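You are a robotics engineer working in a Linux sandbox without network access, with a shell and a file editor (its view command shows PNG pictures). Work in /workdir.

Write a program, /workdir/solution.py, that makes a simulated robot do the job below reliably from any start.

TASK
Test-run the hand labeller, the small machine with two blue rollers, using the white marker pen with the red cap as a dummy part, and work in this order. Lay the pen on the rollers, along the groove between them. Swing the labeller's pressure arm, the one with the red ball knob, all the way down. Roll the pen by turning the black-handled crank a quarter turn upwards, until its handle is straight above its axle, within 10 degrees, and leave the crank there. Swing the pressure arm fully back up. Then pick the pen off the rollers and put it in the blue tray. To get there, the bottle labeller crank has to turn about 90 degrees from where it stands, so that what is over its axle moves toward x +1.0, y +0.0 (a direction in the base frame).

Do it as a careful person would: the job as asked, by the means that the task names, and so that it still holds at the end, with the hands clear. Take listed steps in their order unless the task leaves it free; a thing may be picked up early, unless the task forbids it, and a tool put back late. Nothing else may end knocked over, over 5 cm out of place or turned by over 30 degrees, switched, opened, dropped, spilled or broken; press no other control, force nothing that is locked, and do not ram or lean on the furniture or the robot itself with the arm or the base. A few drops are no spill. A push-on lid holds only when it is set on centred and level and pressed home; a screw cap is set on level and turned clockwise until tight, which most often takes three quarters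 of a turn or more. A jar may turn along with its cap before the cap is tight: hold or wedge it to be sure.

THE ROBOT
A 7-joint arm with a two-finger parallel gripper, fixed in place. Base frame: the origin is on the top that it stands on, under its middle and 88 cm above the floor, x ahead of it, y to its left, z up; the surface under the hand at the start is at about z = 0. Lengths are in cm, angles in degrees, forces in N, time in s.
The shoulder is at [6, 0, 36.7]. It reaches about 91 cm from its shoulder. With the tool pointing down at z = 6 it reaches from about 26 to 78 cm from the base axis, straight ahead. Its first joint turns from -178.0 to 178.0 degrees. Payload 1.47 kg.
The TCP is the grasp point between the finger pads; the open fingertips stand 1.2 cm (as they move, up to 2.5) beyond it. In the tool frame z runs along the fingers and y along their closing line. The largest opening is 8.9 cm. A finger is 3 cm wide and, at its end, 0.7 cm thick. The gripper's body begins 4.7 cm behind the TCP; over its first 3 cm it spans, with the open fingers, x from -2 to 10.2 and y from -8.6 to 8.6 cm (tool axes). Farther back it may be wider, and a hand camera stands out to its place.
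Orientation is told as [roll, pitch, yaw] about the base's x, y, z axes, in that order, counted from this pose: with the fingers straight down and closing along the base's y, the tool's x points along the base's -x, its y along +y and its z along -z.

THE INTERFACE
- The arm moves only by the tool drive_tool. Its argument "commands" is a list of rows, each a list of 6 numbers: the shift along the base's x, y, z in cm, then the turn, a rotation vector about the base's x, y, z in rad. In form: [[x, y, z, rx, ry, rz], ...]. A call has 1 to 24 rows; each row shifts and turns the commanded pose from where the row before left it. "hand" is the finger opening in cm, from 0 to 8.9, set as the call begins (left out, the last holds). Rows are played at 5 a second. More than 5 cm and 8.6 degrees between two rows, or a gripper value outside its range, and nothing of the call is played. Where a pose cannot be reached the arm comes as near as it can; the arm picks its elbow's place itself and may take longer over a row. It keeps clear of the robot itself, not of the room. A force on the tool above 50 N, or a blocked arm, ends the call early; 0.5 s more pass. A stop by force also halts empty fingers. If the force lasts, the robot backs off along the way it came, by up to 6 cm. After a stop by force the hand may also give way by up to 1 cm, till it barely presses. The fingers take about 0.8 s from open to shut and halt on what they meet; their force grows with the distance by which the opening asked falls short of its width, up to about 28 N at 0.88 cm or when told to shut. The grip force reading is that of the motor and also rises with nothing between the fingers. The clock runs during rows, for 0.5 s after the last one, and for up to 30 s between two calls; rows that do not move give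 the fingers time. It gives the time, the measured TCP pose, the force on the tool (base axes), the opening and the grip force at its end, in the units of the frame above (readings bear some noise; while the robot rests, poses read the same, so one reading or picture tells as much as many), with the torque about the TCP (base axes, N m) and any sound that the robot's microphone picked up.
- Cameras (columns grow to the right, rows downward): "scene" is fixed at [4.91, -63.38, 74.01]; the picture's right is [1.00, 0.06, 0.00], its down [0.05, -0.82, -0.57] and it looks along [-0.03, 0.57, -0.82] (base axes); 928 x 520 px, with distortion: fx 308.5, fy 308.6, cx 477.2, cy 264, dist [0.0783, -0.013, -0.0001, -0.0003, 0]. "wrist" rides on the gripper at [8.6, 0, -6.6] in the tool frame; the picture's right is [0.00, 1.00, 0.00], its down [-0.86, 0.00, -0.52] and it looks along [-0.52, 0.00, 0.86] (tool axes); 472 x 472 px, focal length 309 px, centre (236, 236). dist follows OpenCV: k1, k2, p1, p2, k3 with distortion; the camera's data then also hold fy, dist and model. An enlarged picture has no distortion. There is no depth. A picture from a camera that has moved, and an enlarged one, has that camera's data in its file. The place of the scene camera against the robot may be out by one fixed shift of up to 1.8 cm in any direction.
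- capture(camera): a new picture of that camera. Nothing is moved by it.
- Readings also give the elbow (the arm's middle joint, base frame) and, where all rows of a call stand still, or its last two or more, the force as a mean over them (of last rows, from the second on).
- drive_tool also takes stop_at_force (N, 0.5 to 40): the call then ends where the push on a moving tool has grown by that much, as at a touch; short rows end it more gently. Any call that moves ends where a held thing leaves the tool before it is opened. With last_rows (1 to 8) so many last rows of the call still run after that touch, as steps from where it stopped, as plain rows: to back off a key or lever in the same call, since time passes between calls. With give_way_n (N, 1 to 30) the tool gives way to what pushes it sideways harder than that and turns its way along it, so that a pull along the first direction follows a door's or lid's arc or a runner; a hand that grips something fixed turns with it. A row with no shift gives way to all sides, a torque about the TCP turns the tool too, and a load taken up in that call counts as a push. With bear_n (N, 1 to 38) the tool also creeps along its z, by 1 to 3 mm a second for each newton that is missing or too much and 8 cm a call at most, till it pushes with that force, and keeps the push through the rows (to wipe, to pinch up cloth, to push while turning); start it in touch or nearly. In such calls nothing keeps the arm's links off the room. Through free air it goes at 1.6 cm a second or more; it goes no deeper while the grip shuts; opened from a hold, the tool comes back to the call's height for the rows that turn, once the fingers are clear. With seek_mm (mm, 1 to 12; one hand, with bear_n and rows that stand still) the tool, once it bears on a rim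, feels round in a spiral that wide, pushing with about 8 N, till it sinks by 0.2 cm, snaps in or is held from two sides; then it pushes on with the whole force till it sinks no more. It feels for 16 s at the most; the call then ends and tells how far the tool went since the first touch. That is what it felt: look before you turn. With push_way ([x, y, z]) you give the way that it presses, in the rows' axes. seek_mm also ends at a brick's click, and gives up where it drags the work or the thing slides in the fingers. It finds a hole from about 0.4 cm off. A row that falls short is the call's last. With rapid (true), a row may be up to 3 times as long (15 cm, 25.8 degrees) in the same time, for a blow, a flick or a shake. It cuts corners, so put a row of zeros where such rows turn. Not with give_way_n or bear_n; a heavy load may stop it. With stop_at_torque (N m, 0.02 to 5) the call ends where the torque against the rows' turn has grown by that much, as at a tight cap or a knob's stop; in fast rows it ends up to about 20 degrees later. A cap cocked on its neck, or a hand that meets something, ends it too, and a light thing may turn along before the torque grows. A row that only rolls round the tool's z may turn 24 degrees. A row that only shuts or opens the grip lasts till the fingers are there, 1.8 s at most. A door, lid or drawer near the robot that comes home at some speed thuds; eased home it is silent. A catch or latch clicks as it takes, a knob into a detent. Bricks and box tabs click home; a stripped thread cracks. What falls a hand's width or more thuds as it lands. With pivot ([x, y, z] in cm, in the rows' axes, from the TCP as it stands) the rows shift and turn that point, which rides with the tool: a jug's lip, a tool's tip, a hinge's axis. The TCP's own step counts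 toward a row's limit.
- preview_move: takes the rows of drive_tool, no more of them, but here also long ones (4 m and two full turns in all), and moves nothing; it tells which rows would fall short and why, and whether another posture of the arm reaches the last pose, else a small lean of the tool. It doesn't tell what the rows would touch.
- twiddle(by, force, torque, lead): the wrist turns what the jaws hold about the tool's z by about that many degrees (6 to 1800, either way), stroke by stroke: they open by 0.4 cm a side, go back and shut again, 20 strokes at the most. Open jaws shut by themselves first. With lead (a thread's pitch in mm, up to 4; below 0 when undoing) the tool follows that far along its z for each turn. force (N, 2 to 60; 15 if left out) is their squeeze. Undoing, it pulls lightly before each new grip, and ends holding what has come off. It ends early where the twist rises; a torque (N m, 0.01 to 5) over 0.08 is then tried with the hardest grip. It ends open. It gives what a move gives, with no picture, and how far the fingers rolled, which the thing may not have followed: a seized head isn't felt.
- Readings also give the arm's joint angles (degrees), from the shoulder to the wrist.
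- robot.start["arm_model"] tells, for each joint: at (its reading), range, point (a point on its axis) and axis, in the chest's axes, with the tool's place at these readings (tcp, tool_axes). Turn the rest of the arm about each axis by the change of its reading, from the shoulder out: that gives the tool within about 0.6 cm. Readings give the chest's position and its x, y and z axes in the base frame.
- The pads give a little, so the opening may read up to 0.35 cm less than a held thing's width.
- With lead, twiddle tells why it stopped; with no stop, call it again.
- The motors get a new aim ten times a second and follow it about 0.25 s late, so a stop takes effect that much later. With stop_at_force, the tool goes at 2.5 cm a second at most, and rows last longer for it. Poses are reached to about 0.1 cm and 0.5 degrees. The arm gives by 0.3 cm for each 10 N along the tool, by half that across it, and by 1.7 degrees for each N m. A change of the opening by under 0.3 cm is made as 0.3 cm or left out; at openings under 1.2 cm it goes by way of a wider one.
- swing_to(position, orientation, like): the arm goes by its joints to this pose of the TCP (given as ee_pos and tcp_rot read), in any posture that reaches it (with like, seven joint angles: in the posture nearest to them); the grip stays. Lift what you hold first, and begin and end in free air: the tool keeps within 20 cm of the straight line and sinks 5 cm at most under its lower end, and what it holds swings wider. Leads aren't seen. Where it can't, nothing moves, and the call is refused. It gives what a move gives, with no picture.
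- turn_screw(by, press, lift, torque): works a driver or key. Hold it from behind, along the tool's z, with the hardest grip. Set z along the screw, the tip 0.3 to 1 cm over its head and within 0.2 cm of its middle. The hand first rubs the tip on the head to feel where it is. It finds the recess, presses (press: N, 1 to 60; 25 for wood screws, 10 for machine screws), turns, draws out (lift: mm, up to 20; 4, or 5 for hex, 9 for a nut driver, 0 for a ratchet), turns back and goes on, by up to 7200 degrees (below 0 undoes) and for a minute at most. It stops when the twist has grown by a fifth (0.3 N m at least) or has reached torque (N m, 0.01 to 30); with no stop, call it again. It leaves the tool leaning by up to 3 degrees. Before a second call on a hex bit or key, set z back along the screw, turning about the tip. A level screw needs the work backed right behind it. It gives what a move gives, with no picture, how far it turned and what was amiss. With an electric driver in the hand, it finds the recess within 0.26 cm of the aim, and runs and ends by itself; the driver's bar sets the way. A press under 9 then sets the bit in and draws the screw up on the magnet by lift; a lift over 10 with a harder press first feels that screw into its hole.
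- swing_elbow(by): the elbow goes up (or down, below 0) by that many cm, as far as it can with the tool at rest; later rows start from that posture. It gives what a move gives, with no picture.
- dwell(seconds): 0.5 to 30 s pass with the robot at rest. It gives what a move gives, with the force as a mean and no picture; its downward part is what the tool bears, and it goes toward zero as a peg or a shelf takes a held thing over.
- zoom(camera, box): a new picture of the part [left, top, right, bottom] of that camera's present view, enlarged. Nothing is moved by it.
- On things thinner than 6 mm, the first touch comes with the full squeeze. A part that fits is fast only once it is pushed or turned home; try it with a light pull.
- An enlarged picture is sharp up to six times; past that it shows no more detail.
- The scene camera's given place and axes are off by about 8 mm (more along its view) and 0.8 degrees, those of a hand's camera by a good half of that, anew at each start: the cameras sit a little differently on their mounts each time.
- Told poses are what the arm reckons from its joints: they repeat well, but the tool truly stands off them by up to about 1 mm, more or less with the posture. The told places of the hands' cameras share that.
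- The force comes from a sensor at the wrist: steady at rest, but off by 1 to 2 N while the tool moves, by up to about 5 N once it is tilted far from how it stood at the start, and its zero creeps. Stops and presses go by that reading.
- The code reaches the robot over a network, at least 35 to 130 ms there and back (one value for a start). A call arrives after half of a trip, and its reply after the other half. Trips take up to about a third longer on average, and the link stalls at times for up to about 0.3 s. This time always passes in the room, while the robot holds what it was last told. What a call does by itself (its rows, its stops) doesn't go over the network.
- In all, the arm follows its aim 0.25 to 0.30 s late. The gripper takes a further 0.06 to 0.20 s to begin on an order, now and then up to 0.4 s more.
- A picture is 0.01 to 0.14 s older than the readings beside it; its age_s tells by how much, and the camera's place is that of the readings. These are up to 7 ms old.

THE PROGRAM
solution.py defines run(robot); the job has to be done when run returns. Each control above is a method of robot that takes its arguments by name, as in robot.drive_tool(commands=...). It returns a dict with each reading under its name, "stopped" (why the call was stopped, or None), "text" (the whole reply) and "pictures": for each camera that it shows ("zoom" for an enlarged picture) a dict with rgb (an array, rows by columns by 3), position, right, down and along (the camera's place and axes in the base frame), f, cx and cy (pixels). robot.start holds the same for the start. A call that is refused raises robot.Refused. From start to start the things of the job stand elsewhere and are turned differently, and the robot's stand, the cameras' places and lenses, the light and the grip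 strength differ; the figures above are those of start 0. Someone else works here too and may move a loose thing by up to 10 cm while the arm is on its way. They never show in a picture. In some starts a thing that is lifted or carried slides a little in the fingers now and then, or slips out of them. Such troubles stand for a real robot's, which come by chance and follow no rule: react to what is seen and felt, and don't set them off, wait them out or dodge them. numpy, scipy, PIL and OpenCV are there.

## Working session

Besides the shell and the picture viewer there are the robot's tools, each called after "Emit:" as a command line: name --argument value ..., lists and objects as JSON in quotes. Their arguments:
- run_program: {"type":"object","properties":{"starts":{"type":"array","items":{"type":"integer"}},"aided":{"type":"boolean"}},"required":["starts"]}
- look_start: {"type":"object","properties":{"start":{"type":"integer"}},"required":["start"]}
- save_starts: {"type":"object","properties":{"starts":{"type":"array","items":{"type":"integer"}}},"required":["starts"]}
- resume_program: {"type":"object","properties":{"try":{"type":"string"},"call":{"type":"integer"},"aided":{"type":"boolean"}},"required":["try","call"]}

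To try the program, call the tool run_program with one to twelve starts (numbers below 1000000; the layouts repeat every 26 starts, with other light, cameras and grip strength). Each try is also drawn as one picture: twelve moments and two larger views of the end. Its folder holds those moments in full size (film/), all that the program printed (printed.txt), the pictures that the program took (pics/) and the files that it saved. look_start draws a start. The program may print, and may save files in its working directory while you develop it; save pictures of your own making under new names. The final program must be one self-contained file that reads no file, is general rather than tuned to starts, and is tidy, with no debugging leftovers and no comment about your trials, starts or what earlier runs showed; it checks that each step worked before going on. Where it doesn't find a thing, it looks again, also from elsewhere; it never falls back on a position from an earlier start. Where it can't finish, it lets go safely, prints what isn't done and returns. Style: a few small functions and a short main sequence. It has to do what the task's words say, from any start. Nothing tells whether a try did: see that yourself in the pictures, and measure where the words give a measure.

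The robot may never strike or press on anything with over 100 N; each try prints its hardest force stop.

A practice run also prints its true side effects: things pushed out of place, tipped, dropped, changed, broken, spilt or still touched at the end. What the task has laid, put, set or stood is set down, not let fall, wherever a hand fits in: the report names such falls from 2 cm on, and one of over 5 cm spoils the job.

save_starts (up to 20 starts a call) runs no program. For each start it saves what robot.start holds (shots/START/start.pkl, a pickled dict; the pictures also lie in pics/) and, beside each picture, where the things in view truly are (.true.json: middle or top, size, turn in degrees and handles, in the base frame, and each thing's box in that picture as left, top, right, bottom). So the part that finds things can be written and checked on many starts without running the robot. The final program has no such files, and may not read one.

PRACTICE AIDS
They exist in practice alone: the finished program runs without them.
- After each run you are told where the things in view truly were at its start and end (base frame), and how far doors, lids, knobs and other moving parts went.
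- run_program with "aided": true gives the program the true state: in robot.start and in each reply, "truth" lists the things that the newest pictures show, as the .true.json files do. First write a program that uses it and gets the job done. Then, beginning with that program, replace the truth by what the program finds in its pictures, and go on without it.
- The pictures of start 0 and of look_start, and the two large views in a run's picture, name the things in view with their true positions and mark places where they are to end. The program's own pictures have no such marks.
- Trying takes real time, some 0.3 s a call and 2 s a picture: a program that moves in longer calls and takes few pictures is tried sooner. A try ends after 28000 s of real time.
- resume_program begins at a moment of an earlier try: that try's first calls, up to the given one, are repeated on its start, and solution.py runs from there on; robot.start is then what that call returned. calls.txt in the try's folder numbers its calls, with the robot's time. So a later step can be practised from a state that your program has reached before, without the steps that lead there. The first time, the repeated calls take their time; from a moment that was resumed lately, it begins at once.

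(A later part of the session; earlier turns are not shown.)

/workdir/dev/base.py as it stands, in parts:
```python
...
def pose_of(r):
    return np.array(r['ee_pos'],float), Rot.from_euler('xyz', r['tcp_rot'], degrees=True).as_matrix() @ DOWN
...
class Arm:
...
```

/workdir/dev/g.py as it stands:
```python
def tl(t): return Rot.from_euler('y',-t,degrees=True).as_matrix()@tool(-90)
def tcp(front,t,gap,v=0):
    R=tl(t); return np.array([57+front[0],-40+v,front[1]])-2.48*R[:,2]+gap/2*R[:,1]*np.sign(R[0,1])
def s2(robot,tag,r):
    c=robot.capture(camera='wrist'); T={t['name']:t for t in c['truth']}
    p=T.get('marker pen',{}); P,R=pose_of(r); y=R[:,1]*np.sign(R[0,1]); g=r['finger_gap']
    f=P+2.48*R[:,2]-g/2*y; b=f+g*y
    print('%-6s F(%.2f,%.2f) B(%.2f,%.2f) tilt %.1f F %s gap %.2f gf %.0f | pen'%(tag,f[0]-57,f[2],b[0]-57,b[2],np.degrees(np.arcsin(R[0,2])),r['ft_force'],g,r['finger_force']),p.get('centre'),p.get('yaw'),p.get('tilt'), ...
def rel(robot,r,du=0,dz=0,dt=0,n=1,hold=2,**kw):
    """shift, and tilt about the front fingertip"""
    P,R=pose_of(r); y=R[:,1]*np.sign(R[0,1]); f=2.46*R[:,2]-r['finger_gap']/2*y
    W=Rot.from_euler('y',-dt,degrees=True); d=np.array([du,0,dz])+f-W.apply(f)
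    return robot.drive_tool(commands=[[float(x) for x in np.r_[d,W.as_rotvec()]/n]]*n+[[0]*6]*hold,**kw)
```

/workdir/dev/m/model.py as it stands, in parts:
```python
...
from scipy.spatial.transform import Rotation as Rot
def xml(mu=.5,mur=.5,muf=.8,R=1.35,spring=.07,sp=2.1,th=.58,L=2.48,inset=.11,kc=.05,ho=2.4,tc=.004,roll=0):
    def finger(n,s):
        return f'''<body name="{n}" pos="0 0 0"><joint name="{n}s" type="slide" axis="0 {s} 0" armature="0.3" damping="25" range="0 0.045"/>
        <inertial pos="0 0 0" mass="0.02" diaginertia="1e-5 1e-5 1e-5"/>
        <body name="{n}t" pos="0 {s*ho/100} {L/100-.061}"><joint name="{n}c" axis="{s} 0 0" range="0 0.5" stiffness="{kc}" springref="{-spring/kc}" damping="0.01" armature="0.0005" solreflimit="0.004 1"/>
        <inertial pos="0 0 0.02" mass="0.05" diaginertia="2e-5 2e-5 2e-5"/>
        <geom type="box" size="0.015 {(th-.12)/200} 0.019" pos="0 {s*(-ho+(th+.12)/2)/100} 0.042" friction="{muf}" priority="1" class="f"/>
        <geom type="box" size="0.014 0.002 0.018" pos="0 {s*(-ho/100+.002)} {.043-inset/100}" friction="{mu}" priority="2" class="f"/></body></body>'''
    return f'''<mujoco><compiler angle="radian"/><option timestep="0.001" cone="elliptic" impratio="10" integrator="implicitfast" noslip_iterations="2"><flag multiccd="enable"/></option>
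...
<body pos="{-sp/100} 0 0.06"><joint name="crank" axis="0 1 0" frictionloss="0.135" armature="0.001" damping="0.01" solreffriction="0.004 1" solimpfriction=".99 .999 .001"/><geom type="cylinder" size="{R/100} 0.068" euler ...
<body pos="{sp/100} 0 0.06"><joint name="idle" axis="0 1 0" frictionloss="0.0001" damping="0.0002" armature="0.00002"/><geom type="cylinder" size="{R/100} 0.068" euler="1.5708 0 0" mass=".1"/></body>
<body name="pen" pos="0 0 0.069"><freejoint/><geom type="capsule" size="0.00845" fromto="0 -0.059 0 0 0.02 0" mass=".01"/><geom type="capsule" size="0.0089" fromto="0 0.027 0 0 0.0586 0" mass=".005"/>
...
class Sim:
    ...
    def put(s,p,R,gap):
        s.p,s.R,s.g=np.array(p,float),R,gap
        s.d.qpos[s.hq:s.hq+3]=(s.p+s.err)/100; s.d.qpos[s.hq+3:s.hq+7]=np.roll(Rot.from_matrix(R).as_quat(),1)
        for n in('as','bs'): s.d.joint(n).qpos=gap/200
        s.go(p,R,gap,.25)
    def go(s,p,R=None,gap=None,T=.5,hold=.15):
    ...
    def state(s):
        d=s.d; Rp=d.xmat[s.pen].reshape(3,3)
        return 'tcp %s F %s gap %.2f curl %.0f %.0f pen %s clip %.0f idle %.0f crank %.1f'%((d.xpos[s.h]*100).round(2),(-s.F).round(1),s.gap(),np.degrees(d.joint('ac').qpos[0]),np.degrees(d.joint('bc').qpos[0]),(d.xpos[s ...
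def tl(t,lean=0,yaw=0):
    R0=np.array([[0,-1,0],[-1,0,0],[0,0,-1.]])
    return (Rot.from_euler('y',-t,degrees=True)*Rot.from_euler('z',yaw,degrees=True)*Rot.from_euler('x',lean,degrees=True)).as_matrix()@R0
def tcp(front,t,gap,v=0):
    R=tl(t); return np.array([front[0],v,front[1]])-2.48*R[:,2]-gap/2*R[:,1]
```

Emit:
resume_program --try "019_start0" --call 83 --aided true

```text
start 0: the program ran to its end; ended at 112 s after 20 calls; force stops 0; side effects: marker is still touched; picture: runs/022_start0/film.png
truly, at the start (base frame, cm): marker pen middle [40.2, -47.2, 0.9], turned -12.0 degrees; bottle labeller rollers top [57.0, -40.0, 6.7], turned -90.0 degrees; bottle labeller pressure arm middle [64.2, -40.0, 20.6], turned to -0.0 degrees (shut 0.0, open 85.0); bottle labeller crank middle [54.0, -43.8, 6.0], turned to 90.0 degrees (shut 0.0, open 360.0); catch tray middle [6.2, -68.1, 2.5], turned 158.0 degrees; bottle cap middle [28.0, -30.0, 9.3], turned -61.0 degrees; bottle cap middle [20.0, -21.0, 9.3], turned 155.0 degrees; pill bottle middle [20.0, -39.0, 4.9], turned -40.0 degrees; vial crimper lever middle [52.8, -17.4, 30.0], turned to -0.0 degrees (shut 0.0, open 70.0); pill bottle middle [28.0, -30.0, 4.9], turned -61.0 degrees
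truly, at the end (base frame, cm): marker pen middle [57.8, -40.2, 9.5], turned 89.0 degrees; bottle labeller rollers top [57.0, -40.0, 6.7], turned -90.0 degrees; bottle labeller pressure arm middle [64.2, -40.0, 20.6], turned to -0.0 degrees (shut 0.0, open 85.0); bottle labeller crank middle [54.9, -43.8, 6.9], turned to 178.1 degrees (shut 0.0, open 360.0); catch tray middle [6.2, -68.1, 2.5], turned 158.0 degrees; bottle labeller idle roller middle [59.1, -40.0, 6.0], turned to -207.4 degrees (shut 0.0, open 360.0); label roll middle [71.5, -40.0, 5.0], turned 144.0 degrees; desiccant canister middle [36.0, -25.4, 1.0], turned 16.0 degrees; vial crimper lever middle [52.8, -17.4, 30.0], turned to -0.0 degrees (shut 0.0, open 70.0); syrup filler stroke dial middle [70.5, -66.9, 9.0], turned to 90.0 degrees (shut 0.0, open 180.0); desiccant canister middle [36.1, -20.9, 1.0], turned -162.0 degrees; bottle cap middle [28.0, -30.0, 9.3], turned -61.0 degrees; pill bottle middle [28.0, -30.0, 4.9], turned -61.0 degrees; desiccant canister middle [35.8, -16.5, 1.0], turned -107.0 degrees; pill bottle middle [20.0, -39.0, 4.9], turned -40.0 degrees; bottle cap middle [20.0, -21.0, 9.3], turned 155.0 degrees
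truly, parts that move: bottle labeller pressure arm turns from 0 (shut) to 85 (open) degrees: -0 at the start, -0 to -0 on the way, -0 at the end; bottle labeller crank turns from 0 (shut) to 360 (open) degrees: 90 at the start, 90 to 178.1 on the way, 178.1 at the end; vial crimper lever turns from 0 (shut) to 70 (open) degrees: -0 at the start, -0 to -0 on the way, -0 at the end; bottle labeller idle roller turns from 0 (shut) to 360 (open) degrees: -72.8 at the start, -207.4 to -72.8 on the way, -207.4 at the end; syrup filler stroke dial turns from 0 (shut) to 180 (open) degrees: 90 at the start, 90 to 90 on the way, 90 at the end
start  F(-0.60,7.23) B(2.34,7.78) tilt 10.7 F [-2.7, -0.3, 1.5] gap 2.99 gf 2 | pen [57.1, -40.2, 7.2] 89.0 117 cr 178.1 idle -102.9
up0    F(-0.55,7.31) B(2.38,7.91) tilt 11.7 F [-2.8, -0.1, 1.7] gap 2.99 gf 2 | pen [57.1, -40.2, 7.2] 89.0 115 cr 178.1 idle -104.8
up1    F(-0.50,7.41) B(2.45,8.07) tilt 12.7 F [-4.9, 0.3, 2.7] gap 3.03 gf 2 | pen [57.1, -40.2, 7.3] 89.0 114 cr 178.1 idle -107.4
up2    F(-0.45,7.45) B(2.49,8.16) tilt 13.5 F [-5.3, 0.0, 2.6] gap 3.03 gf 3 | pen [57.2, -40.2, 7.3] 89.0 113 cr 178.1 idle -108.9
up3    F(-0.33,7.65) B(2.60,8.41) tilt 14.6 F [-5.5, 0.5, 3.9] gap 3.03 gf 2 | pen [57.3, -40.2, 7.5] 89.0 109 cr 178.1 idle -113.5
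up4    F(-0.22,7.78) B(2.70,8.58) tilt 15.4 F [-4.8, 0.4, 3.9] gap 3.03 gf 2 | pen [57.4, -40.2, 7.6] 89.0 106 cr 178.1 idle -116.5
up5    F(-0.18,7.82) B(2.73,8.68) tilt 16.5 F [-6.5, 1.1, 5.1] gap 3.03 gf 3 | pen [57.4, -40.2, 7.6] 89.0 105 cr 178.1 idle -118.0
up6    F(0.04,8.03) B(2.89,8.95) tilt 17.8 F [-4.8, -0.1, 5.2] gap 2.99 gf 2 | pen [57.6, -40.2, 7.9] 89.0 107 cr 178.1 idle -132.9
close  F(0.85,7.95) B(2.40,8.45) tilt 17.8 F [-0.2, 0.2, 0.3] gap 1.63 gf 28 | pen [58.5, -40.3, 8.3] 89.0 146 cr 178.1 idle -207.4
lift   F(0.10,9.18) B(1.65,9.68) tilt 17.8 F [-0.1, -0.2, -0.3] gap 1.63 gf 28 | pen [57.8, -40.2, 9.5] 89.0 146 cr 178.1 idle -207.4
```

```bash
cd /workdir/dev/m; cat > chk.py <<'E'
from model import *
P=dict(th=0.373, R=1.34, sp=2.068, L=2.454, inset=0.107, spring=0.074, kc=0.041, ho=2.38, mu=0.56, mur=0.50, muf=0.94, tc=0.0052)
s=Sim(clip=99,**P); g=2.97
s.put(tcp((-1,8.1),2,3),tl(2),g)
seq=[(-1,6.75,2),(-.8,6.75,2),(-.6,6.75,2),(-.4,6.75,2),(-.2,6.75,2),(-.2,6.85,5),(-.15,7,8),(-.1,7.15,11),(-.5,7.15,11)]+[(-.5+.1*i,7.15+.08*i,11+i) for i in range(1,8)]
for u,z,t in seq:
    s.go(tcp((u,z),t,3),tl(t),T=.3,hold=.1); print(u,z,t,s.state())
s.go(s.p,gap=0); print(s.state())
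E
python chk.py
```

```text
-1 6.75 2 tcp [ 0.63 -0.08  9.7 ] F [ 0.9 -0.2  5. ] gap 3.00 curl -0 -0 pen [ 0.   -0.    6.79] clip 105 idle 7 crank 0.0
-0.8 6.75 2 tcp [ 0.75 -0.08  9.67] F [-0.7  0.2  5.3] gap 3.04 curl -0 -0 pen [ 0.02 -0.    6.82] clip 110 idle 13 crank 0.0
-0.6 6.75 2 tcp [ 0.81 -0.08  9.65] F [-3.5  1.   6.5] gap 3.10 curl -0 -0 pen [ 0.05 -0.01  6.85] clip 113 idle 17 crank 0.0
-0.4 6.75 2 tcp [ 0.86 -0.09  9.62] F [-6.5  1.9  7.5] gap 3.17 curl -0 -0 pen [ 0.07 -0.01  6.87] clip 116 idle 20 crank 0.0
-0.2 6.75 2 tcp [ 0.89 -0.09  9.58] F [-9.9  2.8  8.7] gap 3.25 curl -0 -0 pen [ 0.08 -0.01  6.89] clip 120 idle 24 crank 0.0
-0.2 6.85 5 tcp [ 0.71 -0.09  9.56] F [-8.8  1.7  5.5] gap 3.18 curl -0 -0 pen [ 0.04 -0.01  6.78] clip 119 idle 18 crank 0.0
-0.15 7 8 tcp [ 0.56 -0.11  9.62] F [-8.4  0.7  3.1] gap 3.14 curl -0 -0 pen [ 0.02 -0.03  6.73] clip 115 idle 13 crank -0.0
-0.1 7.15 11 tcp [ 0.51 -0.12  9.84] F [-7.5  0.3  3. ] gap 3.11 curl -0 -0 pen [ 0.01 -0.04  6.71] clip 101 idle 3 crank -0.0
-0.5 7.15 11 tcp [ 0.41 -0.1   9.91] F [-1.8 -1.   1. ] gap 3.00 curl -0 -0 pen [ 0.01 -0.02  6.77] clip 101 idle 6 crank -0.0
-0.4 7.23 12 tcp [ 0.41 -0.08  9.97] F [-2.5 -0.6  1. ] gap 3.02 curl -0 -0 pen [ 0.01 -0.    6.76] clip 97 idle 2 crank -0.0
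-0.3 7.3100000000000005 13 tcp [ 0.45 -0.07 10.06] F [-3.  -0.3  1.2] gap 3.02 curl -0 -0 pen [0.01 0.01 6.75] clip 89 idle -3 crank -0.0
-0.19999999999999996 7.390000000000001 14 tcp [ 0.5  -0.07 10.17] F [-3.1 -0.2  1.4] gap 3.02 curl -0 -0 pen [0.01 0.01 6.74] clip 80 idle -10 crank -0.0
-0.09999999999999998 7.470000000000001 15 tcp [ 0.57 -0.07 10.27] F [-2.8 -0.2  1.3] gap 3.01 curl -0 -0 pen [0.01 0.02 6.74] clip 69 idle -17 crank -0.0
0.0 7.550000000000001 16 tcp [ 0.66 -0.06 10.36] F [-2.  -0.3  1. ] gap 3.00 curl -0 -0 pen [0.01 0.03 6.75] clip 58 idle -24 crank -0.0
0.10000000000000009 7.630000000000001 17 tcp [ 0.75 -0.05 10.45] F [-1.2 -0.4  0.5] gap 2.99 curl -0 -0 pen [0.   0.04 6.76] clip 47 idle -30 crank -0.0
0.20000000000000007 7.710000000000001 18 tcp [ 0.82 -0.02 10.53] F [-0.7 -0.1  0.2] gap 2.98 curl -0 -0 pen [0.   0.04 6.78] clip 44 idle -32 crank -0.0
tcp [ 0.86  0.   10.53] F [-0.  0. -0.] gap 0.00 curl -0 -0 pen [0.   0.04 6.79] clip 36 idle -35 crank -0.0
```

```bash
cd /workdir/dev/m; python - <<'E'
s=open('model.py').read()
s=s.replace("def xml(mu=.5,mur=.5,muf=.8,R=1.35,spring=.07,sp=2.1,th=.58,L=2.48,inset=.11,kc=.05,ho=2.4,tc=.004,roll=0):",
"def xml(mu=.56,mur=.5,muf=.94,R=1.34,spring=.074,sp=2.068,th=.373,L=2.454,inset=.107,kc=.041,ho=2.38,tc=.0052,roll=0,rollf=0,step=.12,fl=.0001):")
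s=s.replace('''size="0.015 {(th-.12)/200} 0.019" pos="0 {s*(-ho+(th+.12)/2)/100} 0.042" friction="{muf}"''','''size="0.015 {(th-step)/200} 0.019" pos="0 {s*(-ho+(th+step)/2)/100} 0.042" condim="6" friction="{muf} .005 {max(rollf/100,1e-5)}"''')
s=s.replace('''size="0.014 0.002 0.018" pos="0 {s*(-ho/100+.002)} {.043-inset/100}" friction="{mu}"''','''size="0.014 0.0015 0.018" pos="0 {s*(-ho/100+.0015)} {.043-inset/100}" condim="6" friction="{mu} .005 {max(roll/100,1e-5)}"''')
s=s.replace('frictionloss="0.0001"','frictionloss="{fl}"')
open('model.py','w').write(s)
E
cat > chk.py <<'E'
from model import *
import sys
P=eval('dict(%s)'%sys.argv[1])
s=Sim(clip=99,**P); g=2.97
s.put(tcp((-1,8.1),2,3),tl(2),g)
seq=[(-1,6.75,2),(-.8,6.75,2),(-.6,6.75,2),(-.4,6.75,2),(-.2,6.75,2),(-.2,6.85,5),(-.15,7,8),(-.1,7.15,11),(-.5,7.15,11)]+[(-.5+.1*i,7.15+.08*i,11+i) for i in range(1,8)]
for k,(u,z,t) in enumerate(seq):
    s.go(tcp((u,z),t,3),tl(t),T=.3,hold=.1)
    if k in(4,5,6,7,8,11,15): print(s.state())
s.go(s.p,gap=0); print(s.state())
E
for p in "roll=.1,rollf=.1" "roll=.2,rollf=.2" "fl=.01" "step=.2,inset=.2,L=2.5"; do echo $p; python chk.py $p; done
```

```text
roll=.1,rollf=.1
tcp [ 0.86 -0.09  9.56] F [-10.3   2.9   8.6] gap 3.16 curl -0 5 pen [ 0.02 -0.    6.71] clip 103 idle -3 crank 0.0
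tcp [ 0.73 -0.08  9.57] F [-8.6  1.9  5.7] gap 3.14 curl -0 -0 pen [0.01 0.01 6.69] clip 105 idle 2 crank 0.0
tcp [ 0.58 -0.03  9.64] F [-8.7  2.3  3.8] gap 3.14 curl -0 -0 pen [0.02 0.06 6.72] clip 108 idle 9 crank 0.0
tcp [ 0.48 -0.02  9.79] F [-8.3  2.1  2.9] gap 3.13 curl -0 -0 pen [0.02 0.07 6.74] clip 103 idle 2 crank 0.0
tcp [ 0.39 -0.04  9.87] F [-2.2  0.   0.9] gap 3.01 curl -0 -0 pen [0.01 0.06 6.78] clip 102 idle -9 crank 0.0
tcp [ 0.46 -0.06 10.15] F [-3.8  0.1  1.5] gap 3.04 curl -0 -0 pen [0.03 0.04 6.79] clip 85 idle -61 crank 0.0
tcp [ 0.71 -0.07 10.55] F [-3.1 -0.2  1.5] gap 3.02 curl -0 -0 pen [0.06 0.05 6.85] clip 59 idle -129 crank 0.0
tcp [ 0.86  0.   10.53] F [-0.  0. -0.] gap 0.00 curl -0 -0 pen [0.   0.06 6.79] clip 60 idle -115 crank 0.0
roll=.2,rollf=.2
tcp [ 0.88 -0.09  9.6 ] F [-10.4   3.1   9.2] gap 3.17 curl -0 3 pen [ 0.03 -0.    6.75] clip 103 idle 6 crank 0.0
tcp [ 0.73 -0.08  9.57] F [-8.7  2.   5.7] gap 3.14 curl -0 -0 pen [0.01 0.01 6.69] clip 105 idle 5 crank 0.0
tcp [ 0.58 -0.02  9.63] F [-8.8  2.5  3.9] gap 3.14 curl -0 -0 pen [0.02 0.07 6.72] clip 108 idle 10 crank 0.0
tcp [0.47 0.05 9.77] F [-9.   3.5  3.3] gap 3.14 curl -0 -0 pen [0.06 0.14 6.83] clip 111 idle 13 crank 0.0
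tcp [0.36 0.05 9.84] F [-3.   1.7  1.2] gap 3.03 curl -0 -0 pen [0.06 0.13 6.89] clip 112 idle 13 crank 0.0
tcp [ 0.44  0.03 10.17] F [-5.1  2.3  2.9] gap 3.05 curl -0 -0 pen [0.28 0.13 7.27] clip 117 idle 38 crank 0.0
tcp [ 0.84  0.   10.51] F [-0.2  0.  -0.2] gap 2.97 curl -0 -0 pen [0.99 0.14 7.94] clip 173 idle 117 crank 0.0
tcp [ 0.86 -0.   10.53] F [-0. -0. -0.] gap 1.52 curl -0 -0 pen [1.63 0.14 8.17] clip 168 idle 142 crank 0.0
fl=.01
tcp [ 0.87 -0.09  9.59] F [-10.3   2.9   9. ] gap 3.16 curl -0 4 pen [ 0.02 -0.01  6.73] clip 99 idle 1 crank -0.0
tcp [ 0.73 -0.11  9.59] F [-8.6  1.4  5.8] gap 3.14 curl -0 -0 pen [ 0.02 -0.03  6.72] clip 103 idle 2 crank -0.0
tcp [ 0.58 -0.12  9.66] F [-8.2  0.6  3.6] gap 3.13 curl -0 -0 pen [ 0.02 -0.05  6.73] clip 104 idle 3 crank 0.0
tcp [ 0.52 -0.13  9.88] F [-7.5  0.2  3.4] gap 3.11 curl -0 -0 pen [ 0.02 -0.05  6.74] clip 92 idle -5 crank 0.0
tcp [ 0.42 -0.11  9.92] F [-1.6 -1.2  1.1] gap 3.00 curl -0 -0 pen [ 0.01 -0.03  6.76] clip 91 idle -5 crank -0.0
tcp [ 0.46 -0.08 10.2 ] F [-4.2  0.1  2.3] gap 3.04 curl -0 -0 pen [ 0.06 -0.    6.89] clip 83 idle -4 crank -0.0
tcp [ 0.81 -0.03 10.57] F [-1.2 -0.   1. ] gap 2.99 curl -0 -0 pen [0.03 0.05 6.84] clip 33 idle -37 crank -0.0
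tcp [ 0.86 -0.   10.53] F [ 0. -0.  0.] gap 0.00 curl -0 -0 pen [-0.01  0.06  6.8 ] clip 13 idle -43 crank -0.0
step=.2,inset=.2,L=2.5
tcp [ 0.89 -0.09  9.57] F [-9.7  2.7  8.6] gap 3.22 curl -0 -0 pen [ 0.07 -0.01  6.86] clip 121 idle 24 crank 0.0
tcp [ 0.72 -0.1   9.56] F [-8.6  1.5  5.4] gap 3.14 curl -0 -0 pen [ 0.02 -0.02  6.75] clip 118 idle 17 crank 0.0
tcp [ 0.6  -0.11  9.64] F [-7.7  0.6  3.1] gap 3.12 curl -0 -0 pen [ 0.02 -0.03  6.72] clip 115 idle 13 crank 0.0
tcp [ 0.55 -0.12  9.85] F [-6.9  0.2  2.7] gap 3.10 curl -0 -0 pen [ 0.02 -0.03  6.72] clip 103 idle 6 crank 0.0
tcp [ 0.43 -0.09  9.91] F [-1.2 -1.   0.8] gap 2.99 curl -0 -0 pen [ 0.   -0.02  6.77] clip 104 idle 8 crank 0.0
tcp [ 0.49 -0.06 10.15] F [-3.3 -0.1  1.3] gap 3.03 curl -0 -0 pen [0.01 0.01 6.75] clip 86 idle -5 crank 0.0
tcp [ 0.79 -0.05 10.54] F [-1.4 -0.4  0.6] gap 2.99 curl -0 -0 pen [0.   0.03 6.76] clip 43 idle -33 crank 0.0
tcp [ 0.86  0.   10.53] F [-0.  0. -0.] gap 0.00 curl -0 -0 pen [0.   0.03 6.79] clip 37 idle -33 crank 0.0
```

```bash
cd /workdir; cat > dev/h.py <<'E'
def follow(a,pts,step=.15,ang=1.5,hold=1,**kw):
    rows=[]; p,R=a.p,a.R
    for q,Q in pts:
        d=np.array(q)-p; w=Rot.from_matrix(Q@R.T).as_rotvec()
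        n=int(max(1,np.ceil(np.linalg.norm(d)/step),np.ceil(np.degrees(np.linalg.norm(w))/ang)))
        rows+=[[float(x) for x in np.r_[d,w]/n]]*n; p,R=np.array(q),Q
    rows+=[[0]*6]*hold
    for i in range(0,len(rows),24):
        a.last=a.r.drive_tool(commands=rows[i:i+24],**kw)
        if a.last['stopped']:
            a.p,a.R=pose_of(a.last); return a.last
    a.p,a.R=p,R
    return a.last
def line(r):
    P,R=pose_of(r); y=R[:,1]*np.sign(R[0,1]); g=r['finger_gap']; f=P+2.48*R[:,2]-g/2*y
    return '(%.2f,%.2f) t%.1f F[%.1f %.1f] g%.2f'%(f[0]-57,f[2],np.degrees(np.arcsin(R[0,2])),r['ft_force'][0],r['ft_force'][2],g)
def tr(robot):
    c=robot.capture(camera='wrist'); T={t['name']:t for t in c['truth']}; p=T.get('marker pen',{})
    return 'pen z%s c%s cr%s id%s'%(p.get('centre',[0,0,0])[2],p.get('tilt'),T.get('bottle labeller crank',{}).get('now'),T.get('bottle labeller idle roller',{}).get('now'))
def reset(robot,a):
    r=a.last
    if r['finger_gap']>1.2:
        a.go([56.6,-40,11.0],tl(2),step=1,ang=5); a.go([57,-40,10.4],tl(0),step=.5); a.go([57,-40,9.4],step=.2,stop_at_force=3)
        robot.drive_tool(commands=[[0]*6]*2,hand=2.4)
    r=robot.drive_tool(commands=[[0,0,1.0,0,0,0],[0]*6],hand=4); a.p,a.R=pose_of(r)
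def attempt(robot,a,way,g=3.0,e=(0,0,0),log=True):
    W=[(tcp((u+e[0],z+e[1]),t+e[2],g),tl(t+e[2])) for u,z,t in way]
    a.go(*W[0],hand=g); out=[]
    if log: out.append(tr(robot))
    r=follow(a,W[1:2],step=.3); out.append(line(r))
    r=follow(a,W[2:3]); out.append(line(r)+(' '+tr(robot) if log else ''))
    r=follow(a,W[3:4]); out.append(line(r))
    r=follow(a,W[4:]); out.append(line(r))
    a.last=r=robot.drive_tool(commands=[[0]*6]*2,hand=0)
    print('OK  ' if r['finger_gap']>1.4 else 'FAIL',g,e,' | '.join(out),'close %.2f'%r['finger_gap'])
    a.p,a.R=pose_of(r); reset(robot,a)
E
cat dev/base.py dev/g.py dev/h.py > solution.py; cat >> solution.py <<'E'
def run(robot):
    r=robot.dwell(seconds=0.5); robot.start.update(r); a=Arm(robot)
    way=[(-1.1,8.1,2),(-1.1,6.75,2),(-.2,6.75,2),(-.2,7.0,8),(-.15,7.35,12),(.2,7.7,15)]
    for g,e in ((3,(0,0,0)),(3,(0,0,0)),(3,(.2,0,0)),(3,(-.2,0,0)),(3,(0,.15,0)),(3,(0,-.15,0)),(3,(0,0,1)),(3,(0,0,-1)),(3.3,(0,0,0)),(2.8,(0,0,0))):
        attempt(robot,a,way,g,e)
    way=[(-1.1,8.1,8),(-1.1,6.75,8),(-.2,6.75,8),(-.2,7.0,8),(-.15,7.35,12),(.2,7.7,15)]
    attempt(robot,a,way)
E
```

```text
(no output)
```

Emit:
resume_program --try "008_start0" --call 63 --aided true

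```text
start 0: the program ran to its end; ended at 228 s after 108 calls; force stops 0; side effects: labeller idler was changed; picture: runs/023_start0/film.png
truly, at the start (base frame, cm): marker pen middle [40.2, -47.2, 0.9], turned -12.0 degrees; bottle labeller rollers top [57.0, -40.0, 6.7], turned -90.0 degrees; bottle labeller pressure arm middle [64.2, -40.0, 20.6], turned to -0.0 degrees (shut 0.0, open 85.0); bottle labeller crank middle [54.0, -43.8, 6.0], turned to 90.0 degrees (shut 0.0, open 360.0); catch tray middle [6.2, -68.1, 2.5], turned 158.0 degrees; bottle cap middle [28.0, -30.0, 9.3], turned -61.0 degrees; bottle cap middle [20.0, -21.0, 9.3], turned 155.0 degrees; pill bottle middle [20.0, -39.0, 4.9], turned -40.0 degrees; vial crimper lever middle [52.8, -17.4, 30.0], turned to -0.0 degrees (shut 0.0, open 70.0); pill bottle middle [28.0, -30.0, 4.9], turned -61.0 degrees
truly, at the end (base frame, cm): marker pen middle [62.6, -40.4, 8.2], turned 89.0 degrees; bottle labeller rollers top [57.0, -40.0, 6.7], turned -90.0 degrees; bottle labeller pressure arm middle [64.2, -40.0, 20.6], turned to -0.0 degrees (shut 0.0, open 85.0); bottle labeller crank middle [54.9, -43.8, 6.9], turned to 178.2 degrees (shut 0.0, open 360.0); catch tray middle [6.2, -68.1, 2.5], turned 158.0 degrees; bottle labeller idle roller middle [59.1, -40.0, 6.0], turned to -677.2 degrees (shut 0.0, open 360.0); label roll middle [71.5, -40.0, 5.0], turned 144.0 degrees; desiccant canister middle [36.0, -25.4, 1.0], turned 16.0 degrees; syrup filler stroke dial middle [70.5, -66.9, 9.0], turned to 90.0 degrees (shut 0.0, open 180.0); vial crimper ram middle [54.5, -11.0, 16.6], slid to -0.0 (shut 0.0, open 4.5); desiccant canister middle [36.1, -20.9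, 1.0], turned -162.0 degrees; bottle cap middle [28.0, -30.0, 9.3], turned -61.0 degrees; pill bottle middle [28.0, -30.0, 4.9], turned -61.0 degrees; desiccant canister middle [35.8, -16.5, 1.0], turned -107.0 degrees; pill bottle middle [20.0, -39.0, 4.9], turned -40.0 degrees; bottle cap middle [20.0, -21.0, 9.3], turned 155.0 degrees
truly, parts that move: bottle labeller pressure arm turns from 0 (shut) to 85 (open) degrees: -0 at the start, -0 to -0 on the way, -0 at the end; bottle labeller crank turns from 0 (shut) to 360 (open) degrees: 90 at the start, 90 to 178.2 on the way, 178.2 at the end; vial crimper lever turns from 0 (shut) to 70 (open) degrees: -0 at the start, -0 to -0 on the way, -0 at the end; bottle labeller idle roller turns from 0 (shut) to 360 (open) degrees: -72.8 at the start, -681.7 to -72.8 on the way, -677.2 at the end; syrup filler stroke dial turns from 0 (shut) to 180 (open) degrees: 90 at the start, 90 to 90 on the way, 90 at the end; vial crimper ram slides from 0 (shut) to 45 (open) mm: -0 at the start, -0 to -0 on the way, -0 at the end
] g3.13 | (-0.02,7.97) t14.6 F[-5.0 5.1] g3.03 close 1.67
OK   3 (0, 0, 0) pen z6.8 c156 cr178.1 id-244.3 | (-0.89,7.18) t2.1 F[-0.1 6.1] g2.99 | (-0.66,7.02) t1.7 F[-9.0 7.7] g3.20 pen z6.9 c173 cr178.1 id-279.3 | (-0.67,7.05) t7.0 F[-7.0 3.6] g3.09 | (0.18,7.71) t14.9 F[-0.2 0.2] g2.96 close 1.63
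FAIL 3 (0.2, 0, 0) pen z6.7 c111 cr178.1 id-442.0 | (-0.70,7.09) t2.0 F[0.3 4.0] g3.09 | (-0.66,6.98) t1.8 F[-17.5 10.3] g3.26 pen z6.7 c98 cr178.1 id-458.6 | (-0.66,7.05) t6.8 F[-10.7 5.0] g3.23 | (0.10,8.12) t14.1 F[-7.6 8.1] g3.16 close 0.00
FAIL 3 (-0.2, 0, 0) pen z7.8 c175 cr178.1 id-595.5 | (-0.90,7.67) t2.6 F[-2.4 10.9] g2.99 | (-0.25,7.45) t3.7 F[-8.5 10.1] g3.13 pen z7.8 c174 cr178.1 id-594.9 | (-0.32,7.28) t7.9 F[-2.5 2.6] g3.03 | (0.09,7.76) t15.0 F[-1.1 1.8] g2.99 close 0.00
FAIL 3 (0, 0.15, 0) pen z7.8 c178 cr178.1 id-593.2 | (-0.74,7.63) t2.6 F[-1.9 10.4] g3.03 | (-0.16,7.41) t4.1 F[-10.9 10.1] g3.13 pen z7.8 c176 cr178.1 id-591.9 | (-0.13,7.29) t7.9 F[-2.3 2.7] g3.03 | (0.23,7.86) t14.9 F[0.1 1.2] g2.99 close 0.00
FAIL 3 (0, -0.15, 0) pen z7.8 c178 cr178.1 id-593.9 | (-0.64,7.59) t3.0 F[-1.1 12.1] g3.09 | (-0.07,7.35) t4.6 F[-10.5 12.7] g3.16 pen z7.8 c169 cr178.1 id-598.4 | (-0.16,7.20) t8.2 F[-2.3 5.0] g3.09 | (0.30,7.80) t15.1 F[-0.6 2.5] g2.99 close 0.00
FAIL 3 (0, 0, 1) pen z7.8 c170 cr178.1 id-597.1 | (-0.75,7.55) t3.7 F[-1.8 10.3] g3.03 | (-0.08,7.36) t4.5 F[-6.5 9.4] g3.13 pen z7.8 c170 cr178.1 id-596.6 | (-0.19,7.24) t8.9 F[-2.1 3.1] g3.03 | (0.28,7.71) t15.8 F[-0.1 -0.1] g2.99 close 0.00
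FAIL 3 (0, 0, -1) pen z8.2 c126 cr178.1 id-598.4 | (-0.81,7.20) t1.6 F[0.4 4.4] g2.99 | (-0.26,6.90) t3.0 F[-8.9 4.6] g2.99 pen z8.2 c90 cr178.1 id-630.7 | (-0.13,7.09) t7.2 F[-0.2 0.3] g2.99 | (0.23,7.77) t14.0 F[-0.4 -0.2] g2.99 close 0.00
FAIL 3.3 (0, 0, 0) pen z8.2 c90 cr178.1 id-630.5 | (-1.03,7.15) t1.9 F[-1.5 5.7] g3.33 | (-0.34,6.77) t3.1 F[-7.5 2.7] g3.26 pen z8.2 c90 cr178.1 id-643.6 | (-0.10,7.06) t8.0 F[-0.2 0.0] g3.26 | (0.23,7.72) t14.9 F[-0.7 0.5] g3.26 close 0.00
FAIL 2.8 (0, 0, 0) pen z8.2 c72 cr178.1 id-643.6 | (-0.89,7.19) t2.4 F[-0.9 5.1] g2.79 | (-0.09,6.91) t3.2 F[-3.3 4.1] g2.79 pen z8.2 c72 cr178.2 id-681.7 | (-0.10,6.99) t8.0 F[-0.6 0.2] g2.79 | (0.25,7.65) t14.8 F[-0.5 0.5] g2.79 close 0.00
FAIL 3.0 (0, 0, 0) pen z8.2 c72 cr178.2 id-677.2 | (-0.98,7.20) t8.2 F[-1.4 6.9] g2.99 | (-0.19,6.66) t8.1 F[-0.7 0.4] g2.99 pen z8.2 c72 cr178.2 id-677.2 | (-0.18,7.00) t8.2 F[-0.7 0.3] g2.99 | (0.20,7.64) t15.0 F[-0.3 0.3] g2.99 close 0.00
```

```bash
cd /workdir; head -3 runs/023*/printed.txt; grep -rl "idler" runs/*/ 2>/dev/null | head
```

```text
OK   3 (0, 0, 0) pen z6.9 c99 cr178.1 id-72.8 | (-0.85,7.16) t2.4 F[-0.2 4.6] g2.96 | (-0.67,7.01) t1.7 F[-10.2 8.9] g3.20 pen z7.0 c123 cr178.1 id-99.0 | (-0.66,7.05) t7.0 F[-9.0 4.3] g3.13 | (-0.02,7.97) t14.6 F[-5.0 5.1] g3.03 close 1.67
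OK   3 (0, 0, 0) pen z6.8 c156 cr178.1 id-244.3 | (-0.89,7.18) t2.1 F[-0.1 6.1] g2.99 | (-0.66,7.02) t1.7 F[-9.0 7.7] g3.20 pen z6.9 c173 cr178.1 id-279.3 | (-0.67,7.05) t7.0 F[-7.0 3.6] g3.09 | (0.18,7.71) t14.9 F[-0.2 0.2] g2.96 close 1.63
FAIL 3 (0.2, 0, 0) pen z6.7 c111 cr178.1 id-442.0 | (-0.70,7.09) t2.0 F[0.3 4.0] g3.09 | (-0.66,6.98) t1.8 F[-17.5 10.3] g3.26 pen z6.7 c98 cr178.1 id-458.6 | (-0.66,7.05) t6.8 F[-10.7 5.0] g3.23 | (0.10,8.12) t14.1 F[-7.6 8.1] g3.16 close 0.00
```

View /workdir/runs/023_start0/film.png

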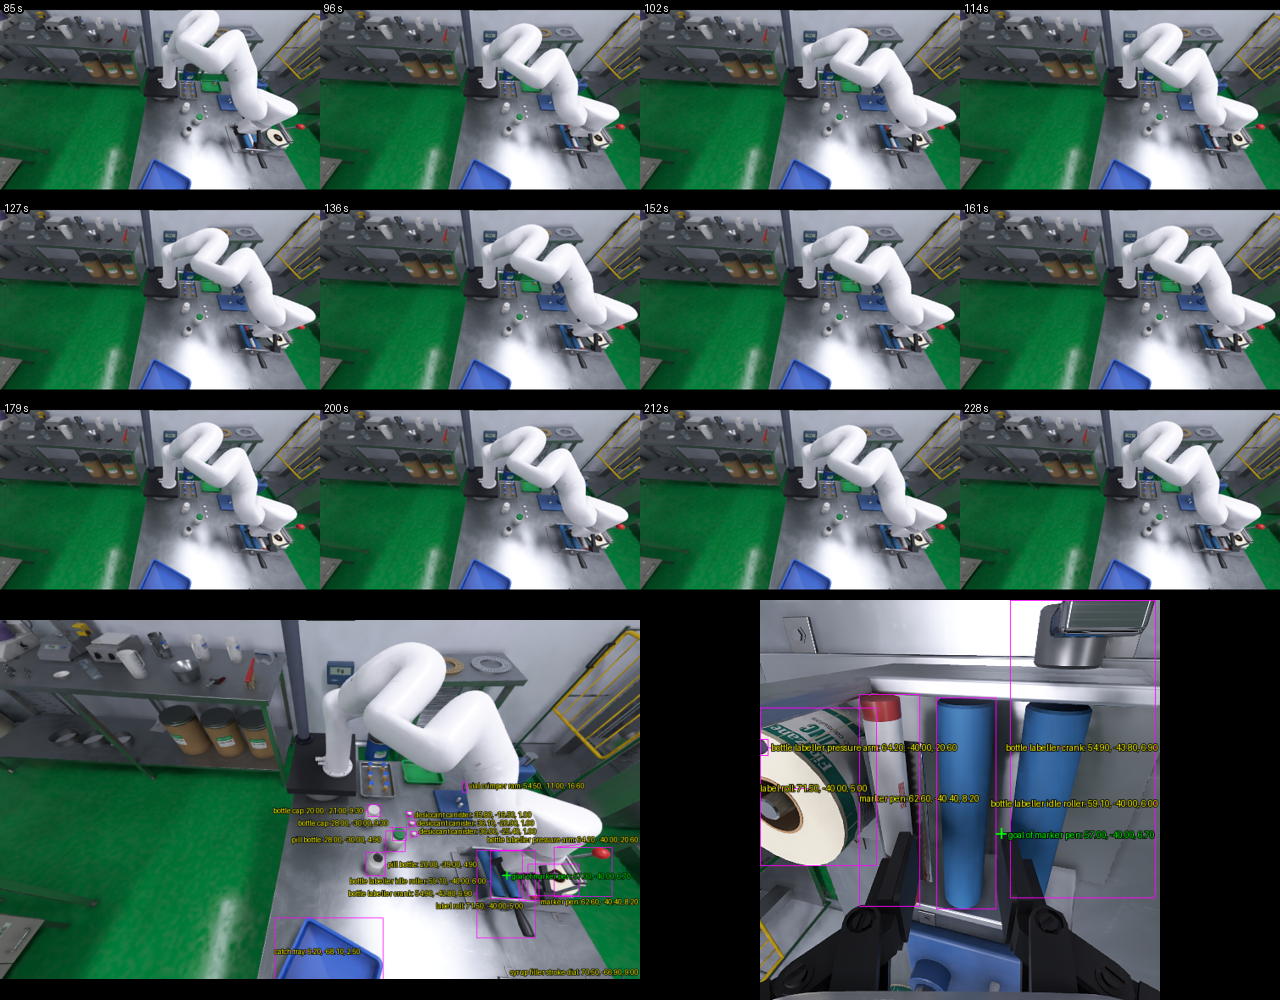

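```bash
cd /workdir; cat dev/base.py dev/g.py dev/h.py > solution.py; cat >> solution.py <<'E'
def run(robot):
    r=robot.dwell(seconds=0.5); robot.start.update(r); a=Arm(robot)
    way=[(-1.1,8.1,2),(-1.1,6.75,2),(-.2,6.75,2),(-.2,7.0,8),(-.15,7.35,12),(.2,7.7,15)]
    attempt(robot,a,way,3,(0,0,0),log=False)
    a.go([55,-40,14]); print(tr(robot))
E
```

```text
(no output)
```

Emit:
resume_program --try "008_start0" --call 63 --aided true

```text
start 0: the program ran to its end; ended at 106 s after 14 calls; force stops 0; side effects: none; picture: runs/024_start0/film.png
truly, at the start (base frame, cm): marker pen middle [40.2, -47.2, 0.9], turned -12.0 degrees; bottle labeller rollers top [57.0, -40.0, 6.7], turned -90.0 degrees; bottle labeller pressure arm middle [64.2, -40.0, 20.6], turned to -0.0 degrees (shut 0.0, open 85.0); bottle labeller crank middle [54.0, -43.8, 6.0], turned to 90.0 degrees (shut 0.0, open 360.0); catch tray middle [6.2, -68.1, 2.5], turned 158.0 degrees; bottle cap middle [28.0, -30.0, 9.3], turned -61.0 degrees; bottle cap middle [20.0, -21.0, 9.3], turned 155.0 degrees; pill bottle middle [20.0, -39.0, 4.9], turned -40.0 degrees; vial crimper lever middle [52.8, -17.4, 30.0], turned to -0.0 degrees (shut 0.0, open 70.0); pill bottle middle [28.0, -30.0, 4.9], turned -61.0 degrees
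truly, at the end (base frame, cm): marker pen middle [56.9, -40.3, 6.8], turned 90.0 degrees; bottle labeller rollers top [57.0, -40.0, 6.7], turned -90.0 degrees; bottle labeller pressure arm middle [64.2, -40.0, 20.6], turned to -0.0 degrees (shut 0.0, open 85.0); bottle labeller crank middle [54.9, -43.8, 6.9], turned to 178.1 degrees (shut 0.0, open 360.0); catch tray middle [6.2, -68.1, 2.5], turned 158.0 degrees; bottle labeller idle roller middle [59.1, -40.0, 6.0], turned to -248.0 degrees (shut 0.0, open 360.0); label roll middle [71.5, -40.0, 5.0], turned 144.0 degrees; desiccant canister middle [36.0, -25.4, 1.0], turned 16.0 degrees; vial crimper ram middle [54.5, -11.0, 16.6], slid to -0.0 (shut 0.0, open 4.5); bottle cap middle [28.0, -30.0, 9.3], turned -61.0 degrees; desiccant canister middle [36.1, -20.9, 1.0], turned -162.0 degrees; pill bottle middle [28.0, -30.0, 4.9], turned -61.0 degrees; syrup filler stroke dial middle [70.5, -66.9, 9.0], turned to 90.0 degrees (shut 0.0, open 180.0); desiccant canister middle [35.8, -16.5, 1.0], turned -107.0 degrees; pill bottle middle [20.0, -39.0, 4.9], turned -40.0 degrees; bottle cap middle [20.0, -21.0, 9.3], turned 155.0 degrees
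truly, parts that move: bottle labeller pressure arm turns from 0 (shut) to 85 (open) degrees: -0 at the start, -0 to -0 on the way, -0 at the end; bottle labeller crank turns from 0 (shut) to 360 (open) degrees: 90 at the start, 90 to 178.1 on the way, 178.1 at the end; vial crimper lever turns from 0 (shut) to 70 (open) degrees: -0 at the start, -0 to -0 on the way, -0 at the end; bottle labeller idle roller turns from 0 (shut) to 360 (open) degrees: -72.8 at the start, -248 to -72.8 on the way, -248 at the end; syrup filler stroke dial turns from 0 (shut) to 180 (open) degrees: 90 at the start, 90 to 90 on the way, 90 at the end; vial crimper ram slides from 0 (shut) to 45 (open) mm: -0 at the start, -0 to -0 on the way, -0 at the end
OK   3 (0, 0, 0) (-0.85,7.17) t2.3 F[0.0 4.9] g2.96 | (-0.66,7.02) t1.7 F[-11.7 8.8] g3.20 | (-0.68,7.08) t7.1 F[-7.3 3.6] g3.09 | (0.26,7.75) t15.0 F[-0.3 -0.1] g2.96 close 1.67
pen z6.8 c156 cr178.1 id-248.0
```

```bash
cd /workdir; cat dev/base.py dev/g.py dev/h.py > solution.py; cat >> solution.py <<'E'
def run(robot):
    r=robot.dwell(seconds=0.5); robot.start.update(r); a=Arm(robot)
    way=[(-1.1,8.1,2),(-1.1,6.75,2),(-.2,6.75,2),(-.2,7.0,8),(-.15,7.35,12),(.2,7.7,15)]
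    attempt(robot,a,way,3,(0,0,0),log=False)
    attempt(robot,a,way,3,(0,0,0),log=False)
    a.go([55,-40,14]); print(tr(robot))
E
```

```text
(no output)
```

Emit:
resume_program --try "008_start0" --call 63 --aided true

```text
start 0: the program ran to its end; ended at 122 s after 25 calls; force stops 0; side effects: none; picture: runs/025_start0/film.png
truly, at the start (base frame, cm): marker pen middle [40.2, -47.2, 0.9], turned -12.0 degrees; bottle labeller rollers top [57.0, -40.0, 6.7], turned -90.0 degrees; bottle labeller pressure arm middle [64.2, -40.0, 20.6], turned to -0.0 degrees (shut 0.0, open 85.0); bottle labeller crank middle [54.0, -43.8, 6.0], turned to 90.0 degrees (shut 0.0, open 360.0); catch tray middle [6.2, -68.1, 2.5], turned 158.0 degrees; bottle cap middle [28.0, -30.0, 9.3], turned -61.0 degrees; bottle cap middle [20.0, -21.0, 9.3], turned 155.0 degrees; pill bottle middle [20.0, -39.0, 4.9], turned -40.0 degrees; vial crimper lever middle [52.8, -17.4, 30.0], turned to -0.0 degrees (shut 0.0, open 70.0); pill bottle middle [28.0, -30.0, 4.9], turned -61.0 degrees
truly, at the end (base frame, cm): marker pen middle [57.0, -40.3, 6.7], turned 90.0 degrees; bottle labeller rollers top [57.0, -40.0, 6.7], turned -90.0 degrees; bottle labeller pressure arm middle [64.2, -40.0, 20.6], turned to -0.0 degrees (shut 0.0, open 85.0); bottle labeller crank middle [54.9, -43.8, 6.9], turned to 178.1 degrees (shut 0.0, open 360.0); catch tray middle [6.2, -68.1, 2.5], turned 158.0 degrees; bottle labeller idle roller middle [59.1, -40.0, 6.0], turned to -434.5 degrees (shut 0.0, open 360.0); label roll middle [71.5, -40.0, 5.0], turned 144.0 degrees; desiccant canister middle [36.0, -25.4, 1.0], turned 16.0 degrees; vial crimper ram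 middle [54.5, -11.0, 16.6], slid to -0.0 (shut 0.0, open 4.5); bottle cap middle [28.0, -30.0, 9.3], turned -61.0 degrees; desiccant canister middle [36.1, -20.9, 1.0], turned -162.0 degrees; pill bottle middle [28.0, -30.0, 4.9], turned -61.0 degrees; syrup filler stroke dial middle [70.5, -66.9, 9.0], turned to 90.0 degrees (shut 0.0, open 180.0); desiccant canister middle [35.8, -16.5, 1.0], turned -107.0 degrees; pill bottle middle [20.0, -39.0, 4.9], turned -40.0 degrees; bottle cap middle [20.0, -21.0, 9.3], turned 155.0 degrees
truly, parts that move: bottle labeller pressure arm turns from 0 (shut) to 85 (open) degrees: -0 at the start, -0 to -0 on the way, -0 at the end; bottle labeller crank turns from 0 (shut) to 360 (open) degrees: 90 at the start, 90 to 178.1 on the way, 178.1 at the end; vial crimper lever turns from 0 (shut) to 70 (open) degrees: -0 at the start, -0 to -0 on the way, -0 at the end; bottle labeller idle roller turns from 0 (shut) to 360 (open) degrees: -72.8 at the start, -434.5 to -72.8 on the way, -434.5 at the end; syrup filler stroke dial turns from 0 (shut) to 180 (open) degrees: 90 at the start, 90 to 90 on the way, 90 at the end; vial crimper ram slides from 0 (shut) to 45 (open) mm: -0 at the start, -0 to -0 on the way, -0 at the end
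OK   3 (0, 0, 0) (-0.85,7.17) t2.3 F[0.0 4.9] g2.96 | (-0.66,7.02) t1.7 F[-11.7 8.8] g3.20 | (-0.68,7.08) t7.1 F[-7.3 3.6] g3.09 | (0.26,7.75) t15.0 F[-0.3 -0.1] g2.96 close 1.67
OK   3 (0, 0, 0) (-0.93,7.19) t2.1 F[0.5 5.0] g2.96 | (-0.66,7.05) t1.7 F[-11.5 8.7] g3.20 | (-0.67,7.06) t7.0 F[-7.1 3.6] g3.09 | (-0.13,7.85) t14.3 F[-5.3 4.6] g3.03 close 1.67
pen z6.7 c112 cr178.1 id-434.5
```

```bash
cd /workdir; cat dev/base.py dev/g.py dev/h.py > solution.py; cat >> solution.py <<'E'
def run(robot):
    r=robot.dwell(seconds=0.5); robot.start.update(r); a=Arm(robot)
    for i in range(4):
        a.go(tcp((1.7,8.3),12,0),tl(12),hand=0)
        follow(a,[(tcp((1.7,7.2),12,0),tl(12)),(tcp((2.7,7.2),12,0),tl(12)),(tcp((2.7,8.3),12,0),tl(12))],step=.3)
        print(tr(robot))
    a.go([55,-40,14]); print(tr(robot))
E
```

```text
(no output)
```

Emit:
resume_program --try "008_start0" --call 63 --aided true

```text
start 0: the program ran to its end; ended at 106 s after 15 calls; force stops 0; side effects: none; picture: runs/026_start0/film.png
truly, at the start (base frame, cm): marker pen middle [40.2, -47.2, 0.9], turned -12.0 degrees; bottle labeller rollers top [57.0, -40.0, 6.7], turned -90.0 degrees; bottle labeller pressure arm middle [64.2, -40.0, 20.6], turned to -0.0 degrees (shut 0.0, open 85.0); bottle labeller crank middle [54.0, -43.8, 6.0], turned to 90.0 degrees (shut 0.0, open 360.0); catch tray middle [6.2, -68.1, 2.5], turned 158.0 degrees; bottle cap middle [28.0, -30.0, 9.3], turned -61.0 degrees; bottle cap middle [20.0, -21.0, 9.3], turned 155.0 degrees; pill bottle middle [20.0, -39.0, 4.9], turned -40.0 degrees; vial crimper lever middle [52.8, -17.4, 30.0], turned to -0.0 degrees (shut 0.0, open 70.0); pill bottle middle [28.0, -30.0, 4.9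], turned -61.0 degrees
truly, at the end (base frame, cm): marker pen middle [56.8, -40.1, 6.9], turned 90.0 degrees; bottle labeller rollers top [57.0, -40.0, 6.7], turned -90.0 degrees; bottle labeller pressure arm middle [64.2, -40.0, 20.6], turned to -0.0 degrees (shut 0.0, open 85.0); bottle labeller crank middle [54.9, -43.8, 6.9], turned to 178.1 degrees (shut 0.0, open 360.0); catch tray middle [6.2, -68.1, 2.5], turned 158.0 degrees; bottle labeller idle roller middle [59.1, -40.0, 6.0], turned to -202.5 degrees (shut 0.0, open 360.0); label roll middle [71.5, -40.0, 5.0], turned 144.0 degrees; desiccant canister middle [36.0, -25.4, 1.0], turned 16.0 degrees; vial crimper ram middle [54.5, -11.0, 16.6], slid to -0.0 (shut 0.0, open 4.5); bottle cap middle [28.0, -30.0, 9.3], turned -61.0 degrees; desiccant canister middle [36.1, -20.9, 1.0], turned -162.0 degrees; pill bottle middle [28.0, -30.0, 4.9], turned -61.0 degrees; syrup filler stroke dial middle [70.5, -66.9, 9.0], turned to 90.0 degrees (shut 0.0, open 180.0); desiccant canister middle [35.8, -16.5, 1.0], turned -107.0 degrees; pill bottle middle [20.0, -39.0, 4.9], turned -40.0 degrees; bottle cap middle [20.0, -21.0, 9.3], turned 155.0 degrees
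truly, parts that move: bottle labeller pressure arm turns from 0 (shut) to 85 (open) degrees: -0 at the start, -0 to -0 on the way, -0 at the end; bottle labeller crank turns from 0 (shut) to 360 (open) degrees: 90 at the start, 90 to 178.1 on the way, 178.1 at the end; vial crimper lever turns from 0 (shut) to 70 (open) degrees: -0 at the start, -0 to -0 on the way, -0 at the end; bottle labeller idle roller turns from 0 (shut) to 360 (open) degrees: -72.8 at the start, -202.5 to -72.8 on the way, -202.5 at the end; syrup filler stroke dial turns from 0 (shut) to 180 (open) degrees: 90 at the start, 90 to 90 on the way, 90 at the end; vial crimper ram slides from 0 (shut) to 45 (open) mm: -0 at the start, -0 to -0 on the way, -0 at the end
pen z6.9 c117 cr178.1 id-104.0
pen z6.9 c133 cr178.1 id-134.8
pen z6.9 c157 cr178.1 id-168.4
pen z6.9 c158 cr178.1 id-202.5
pen z6.9 c158 cr178.1 id-202.5
```

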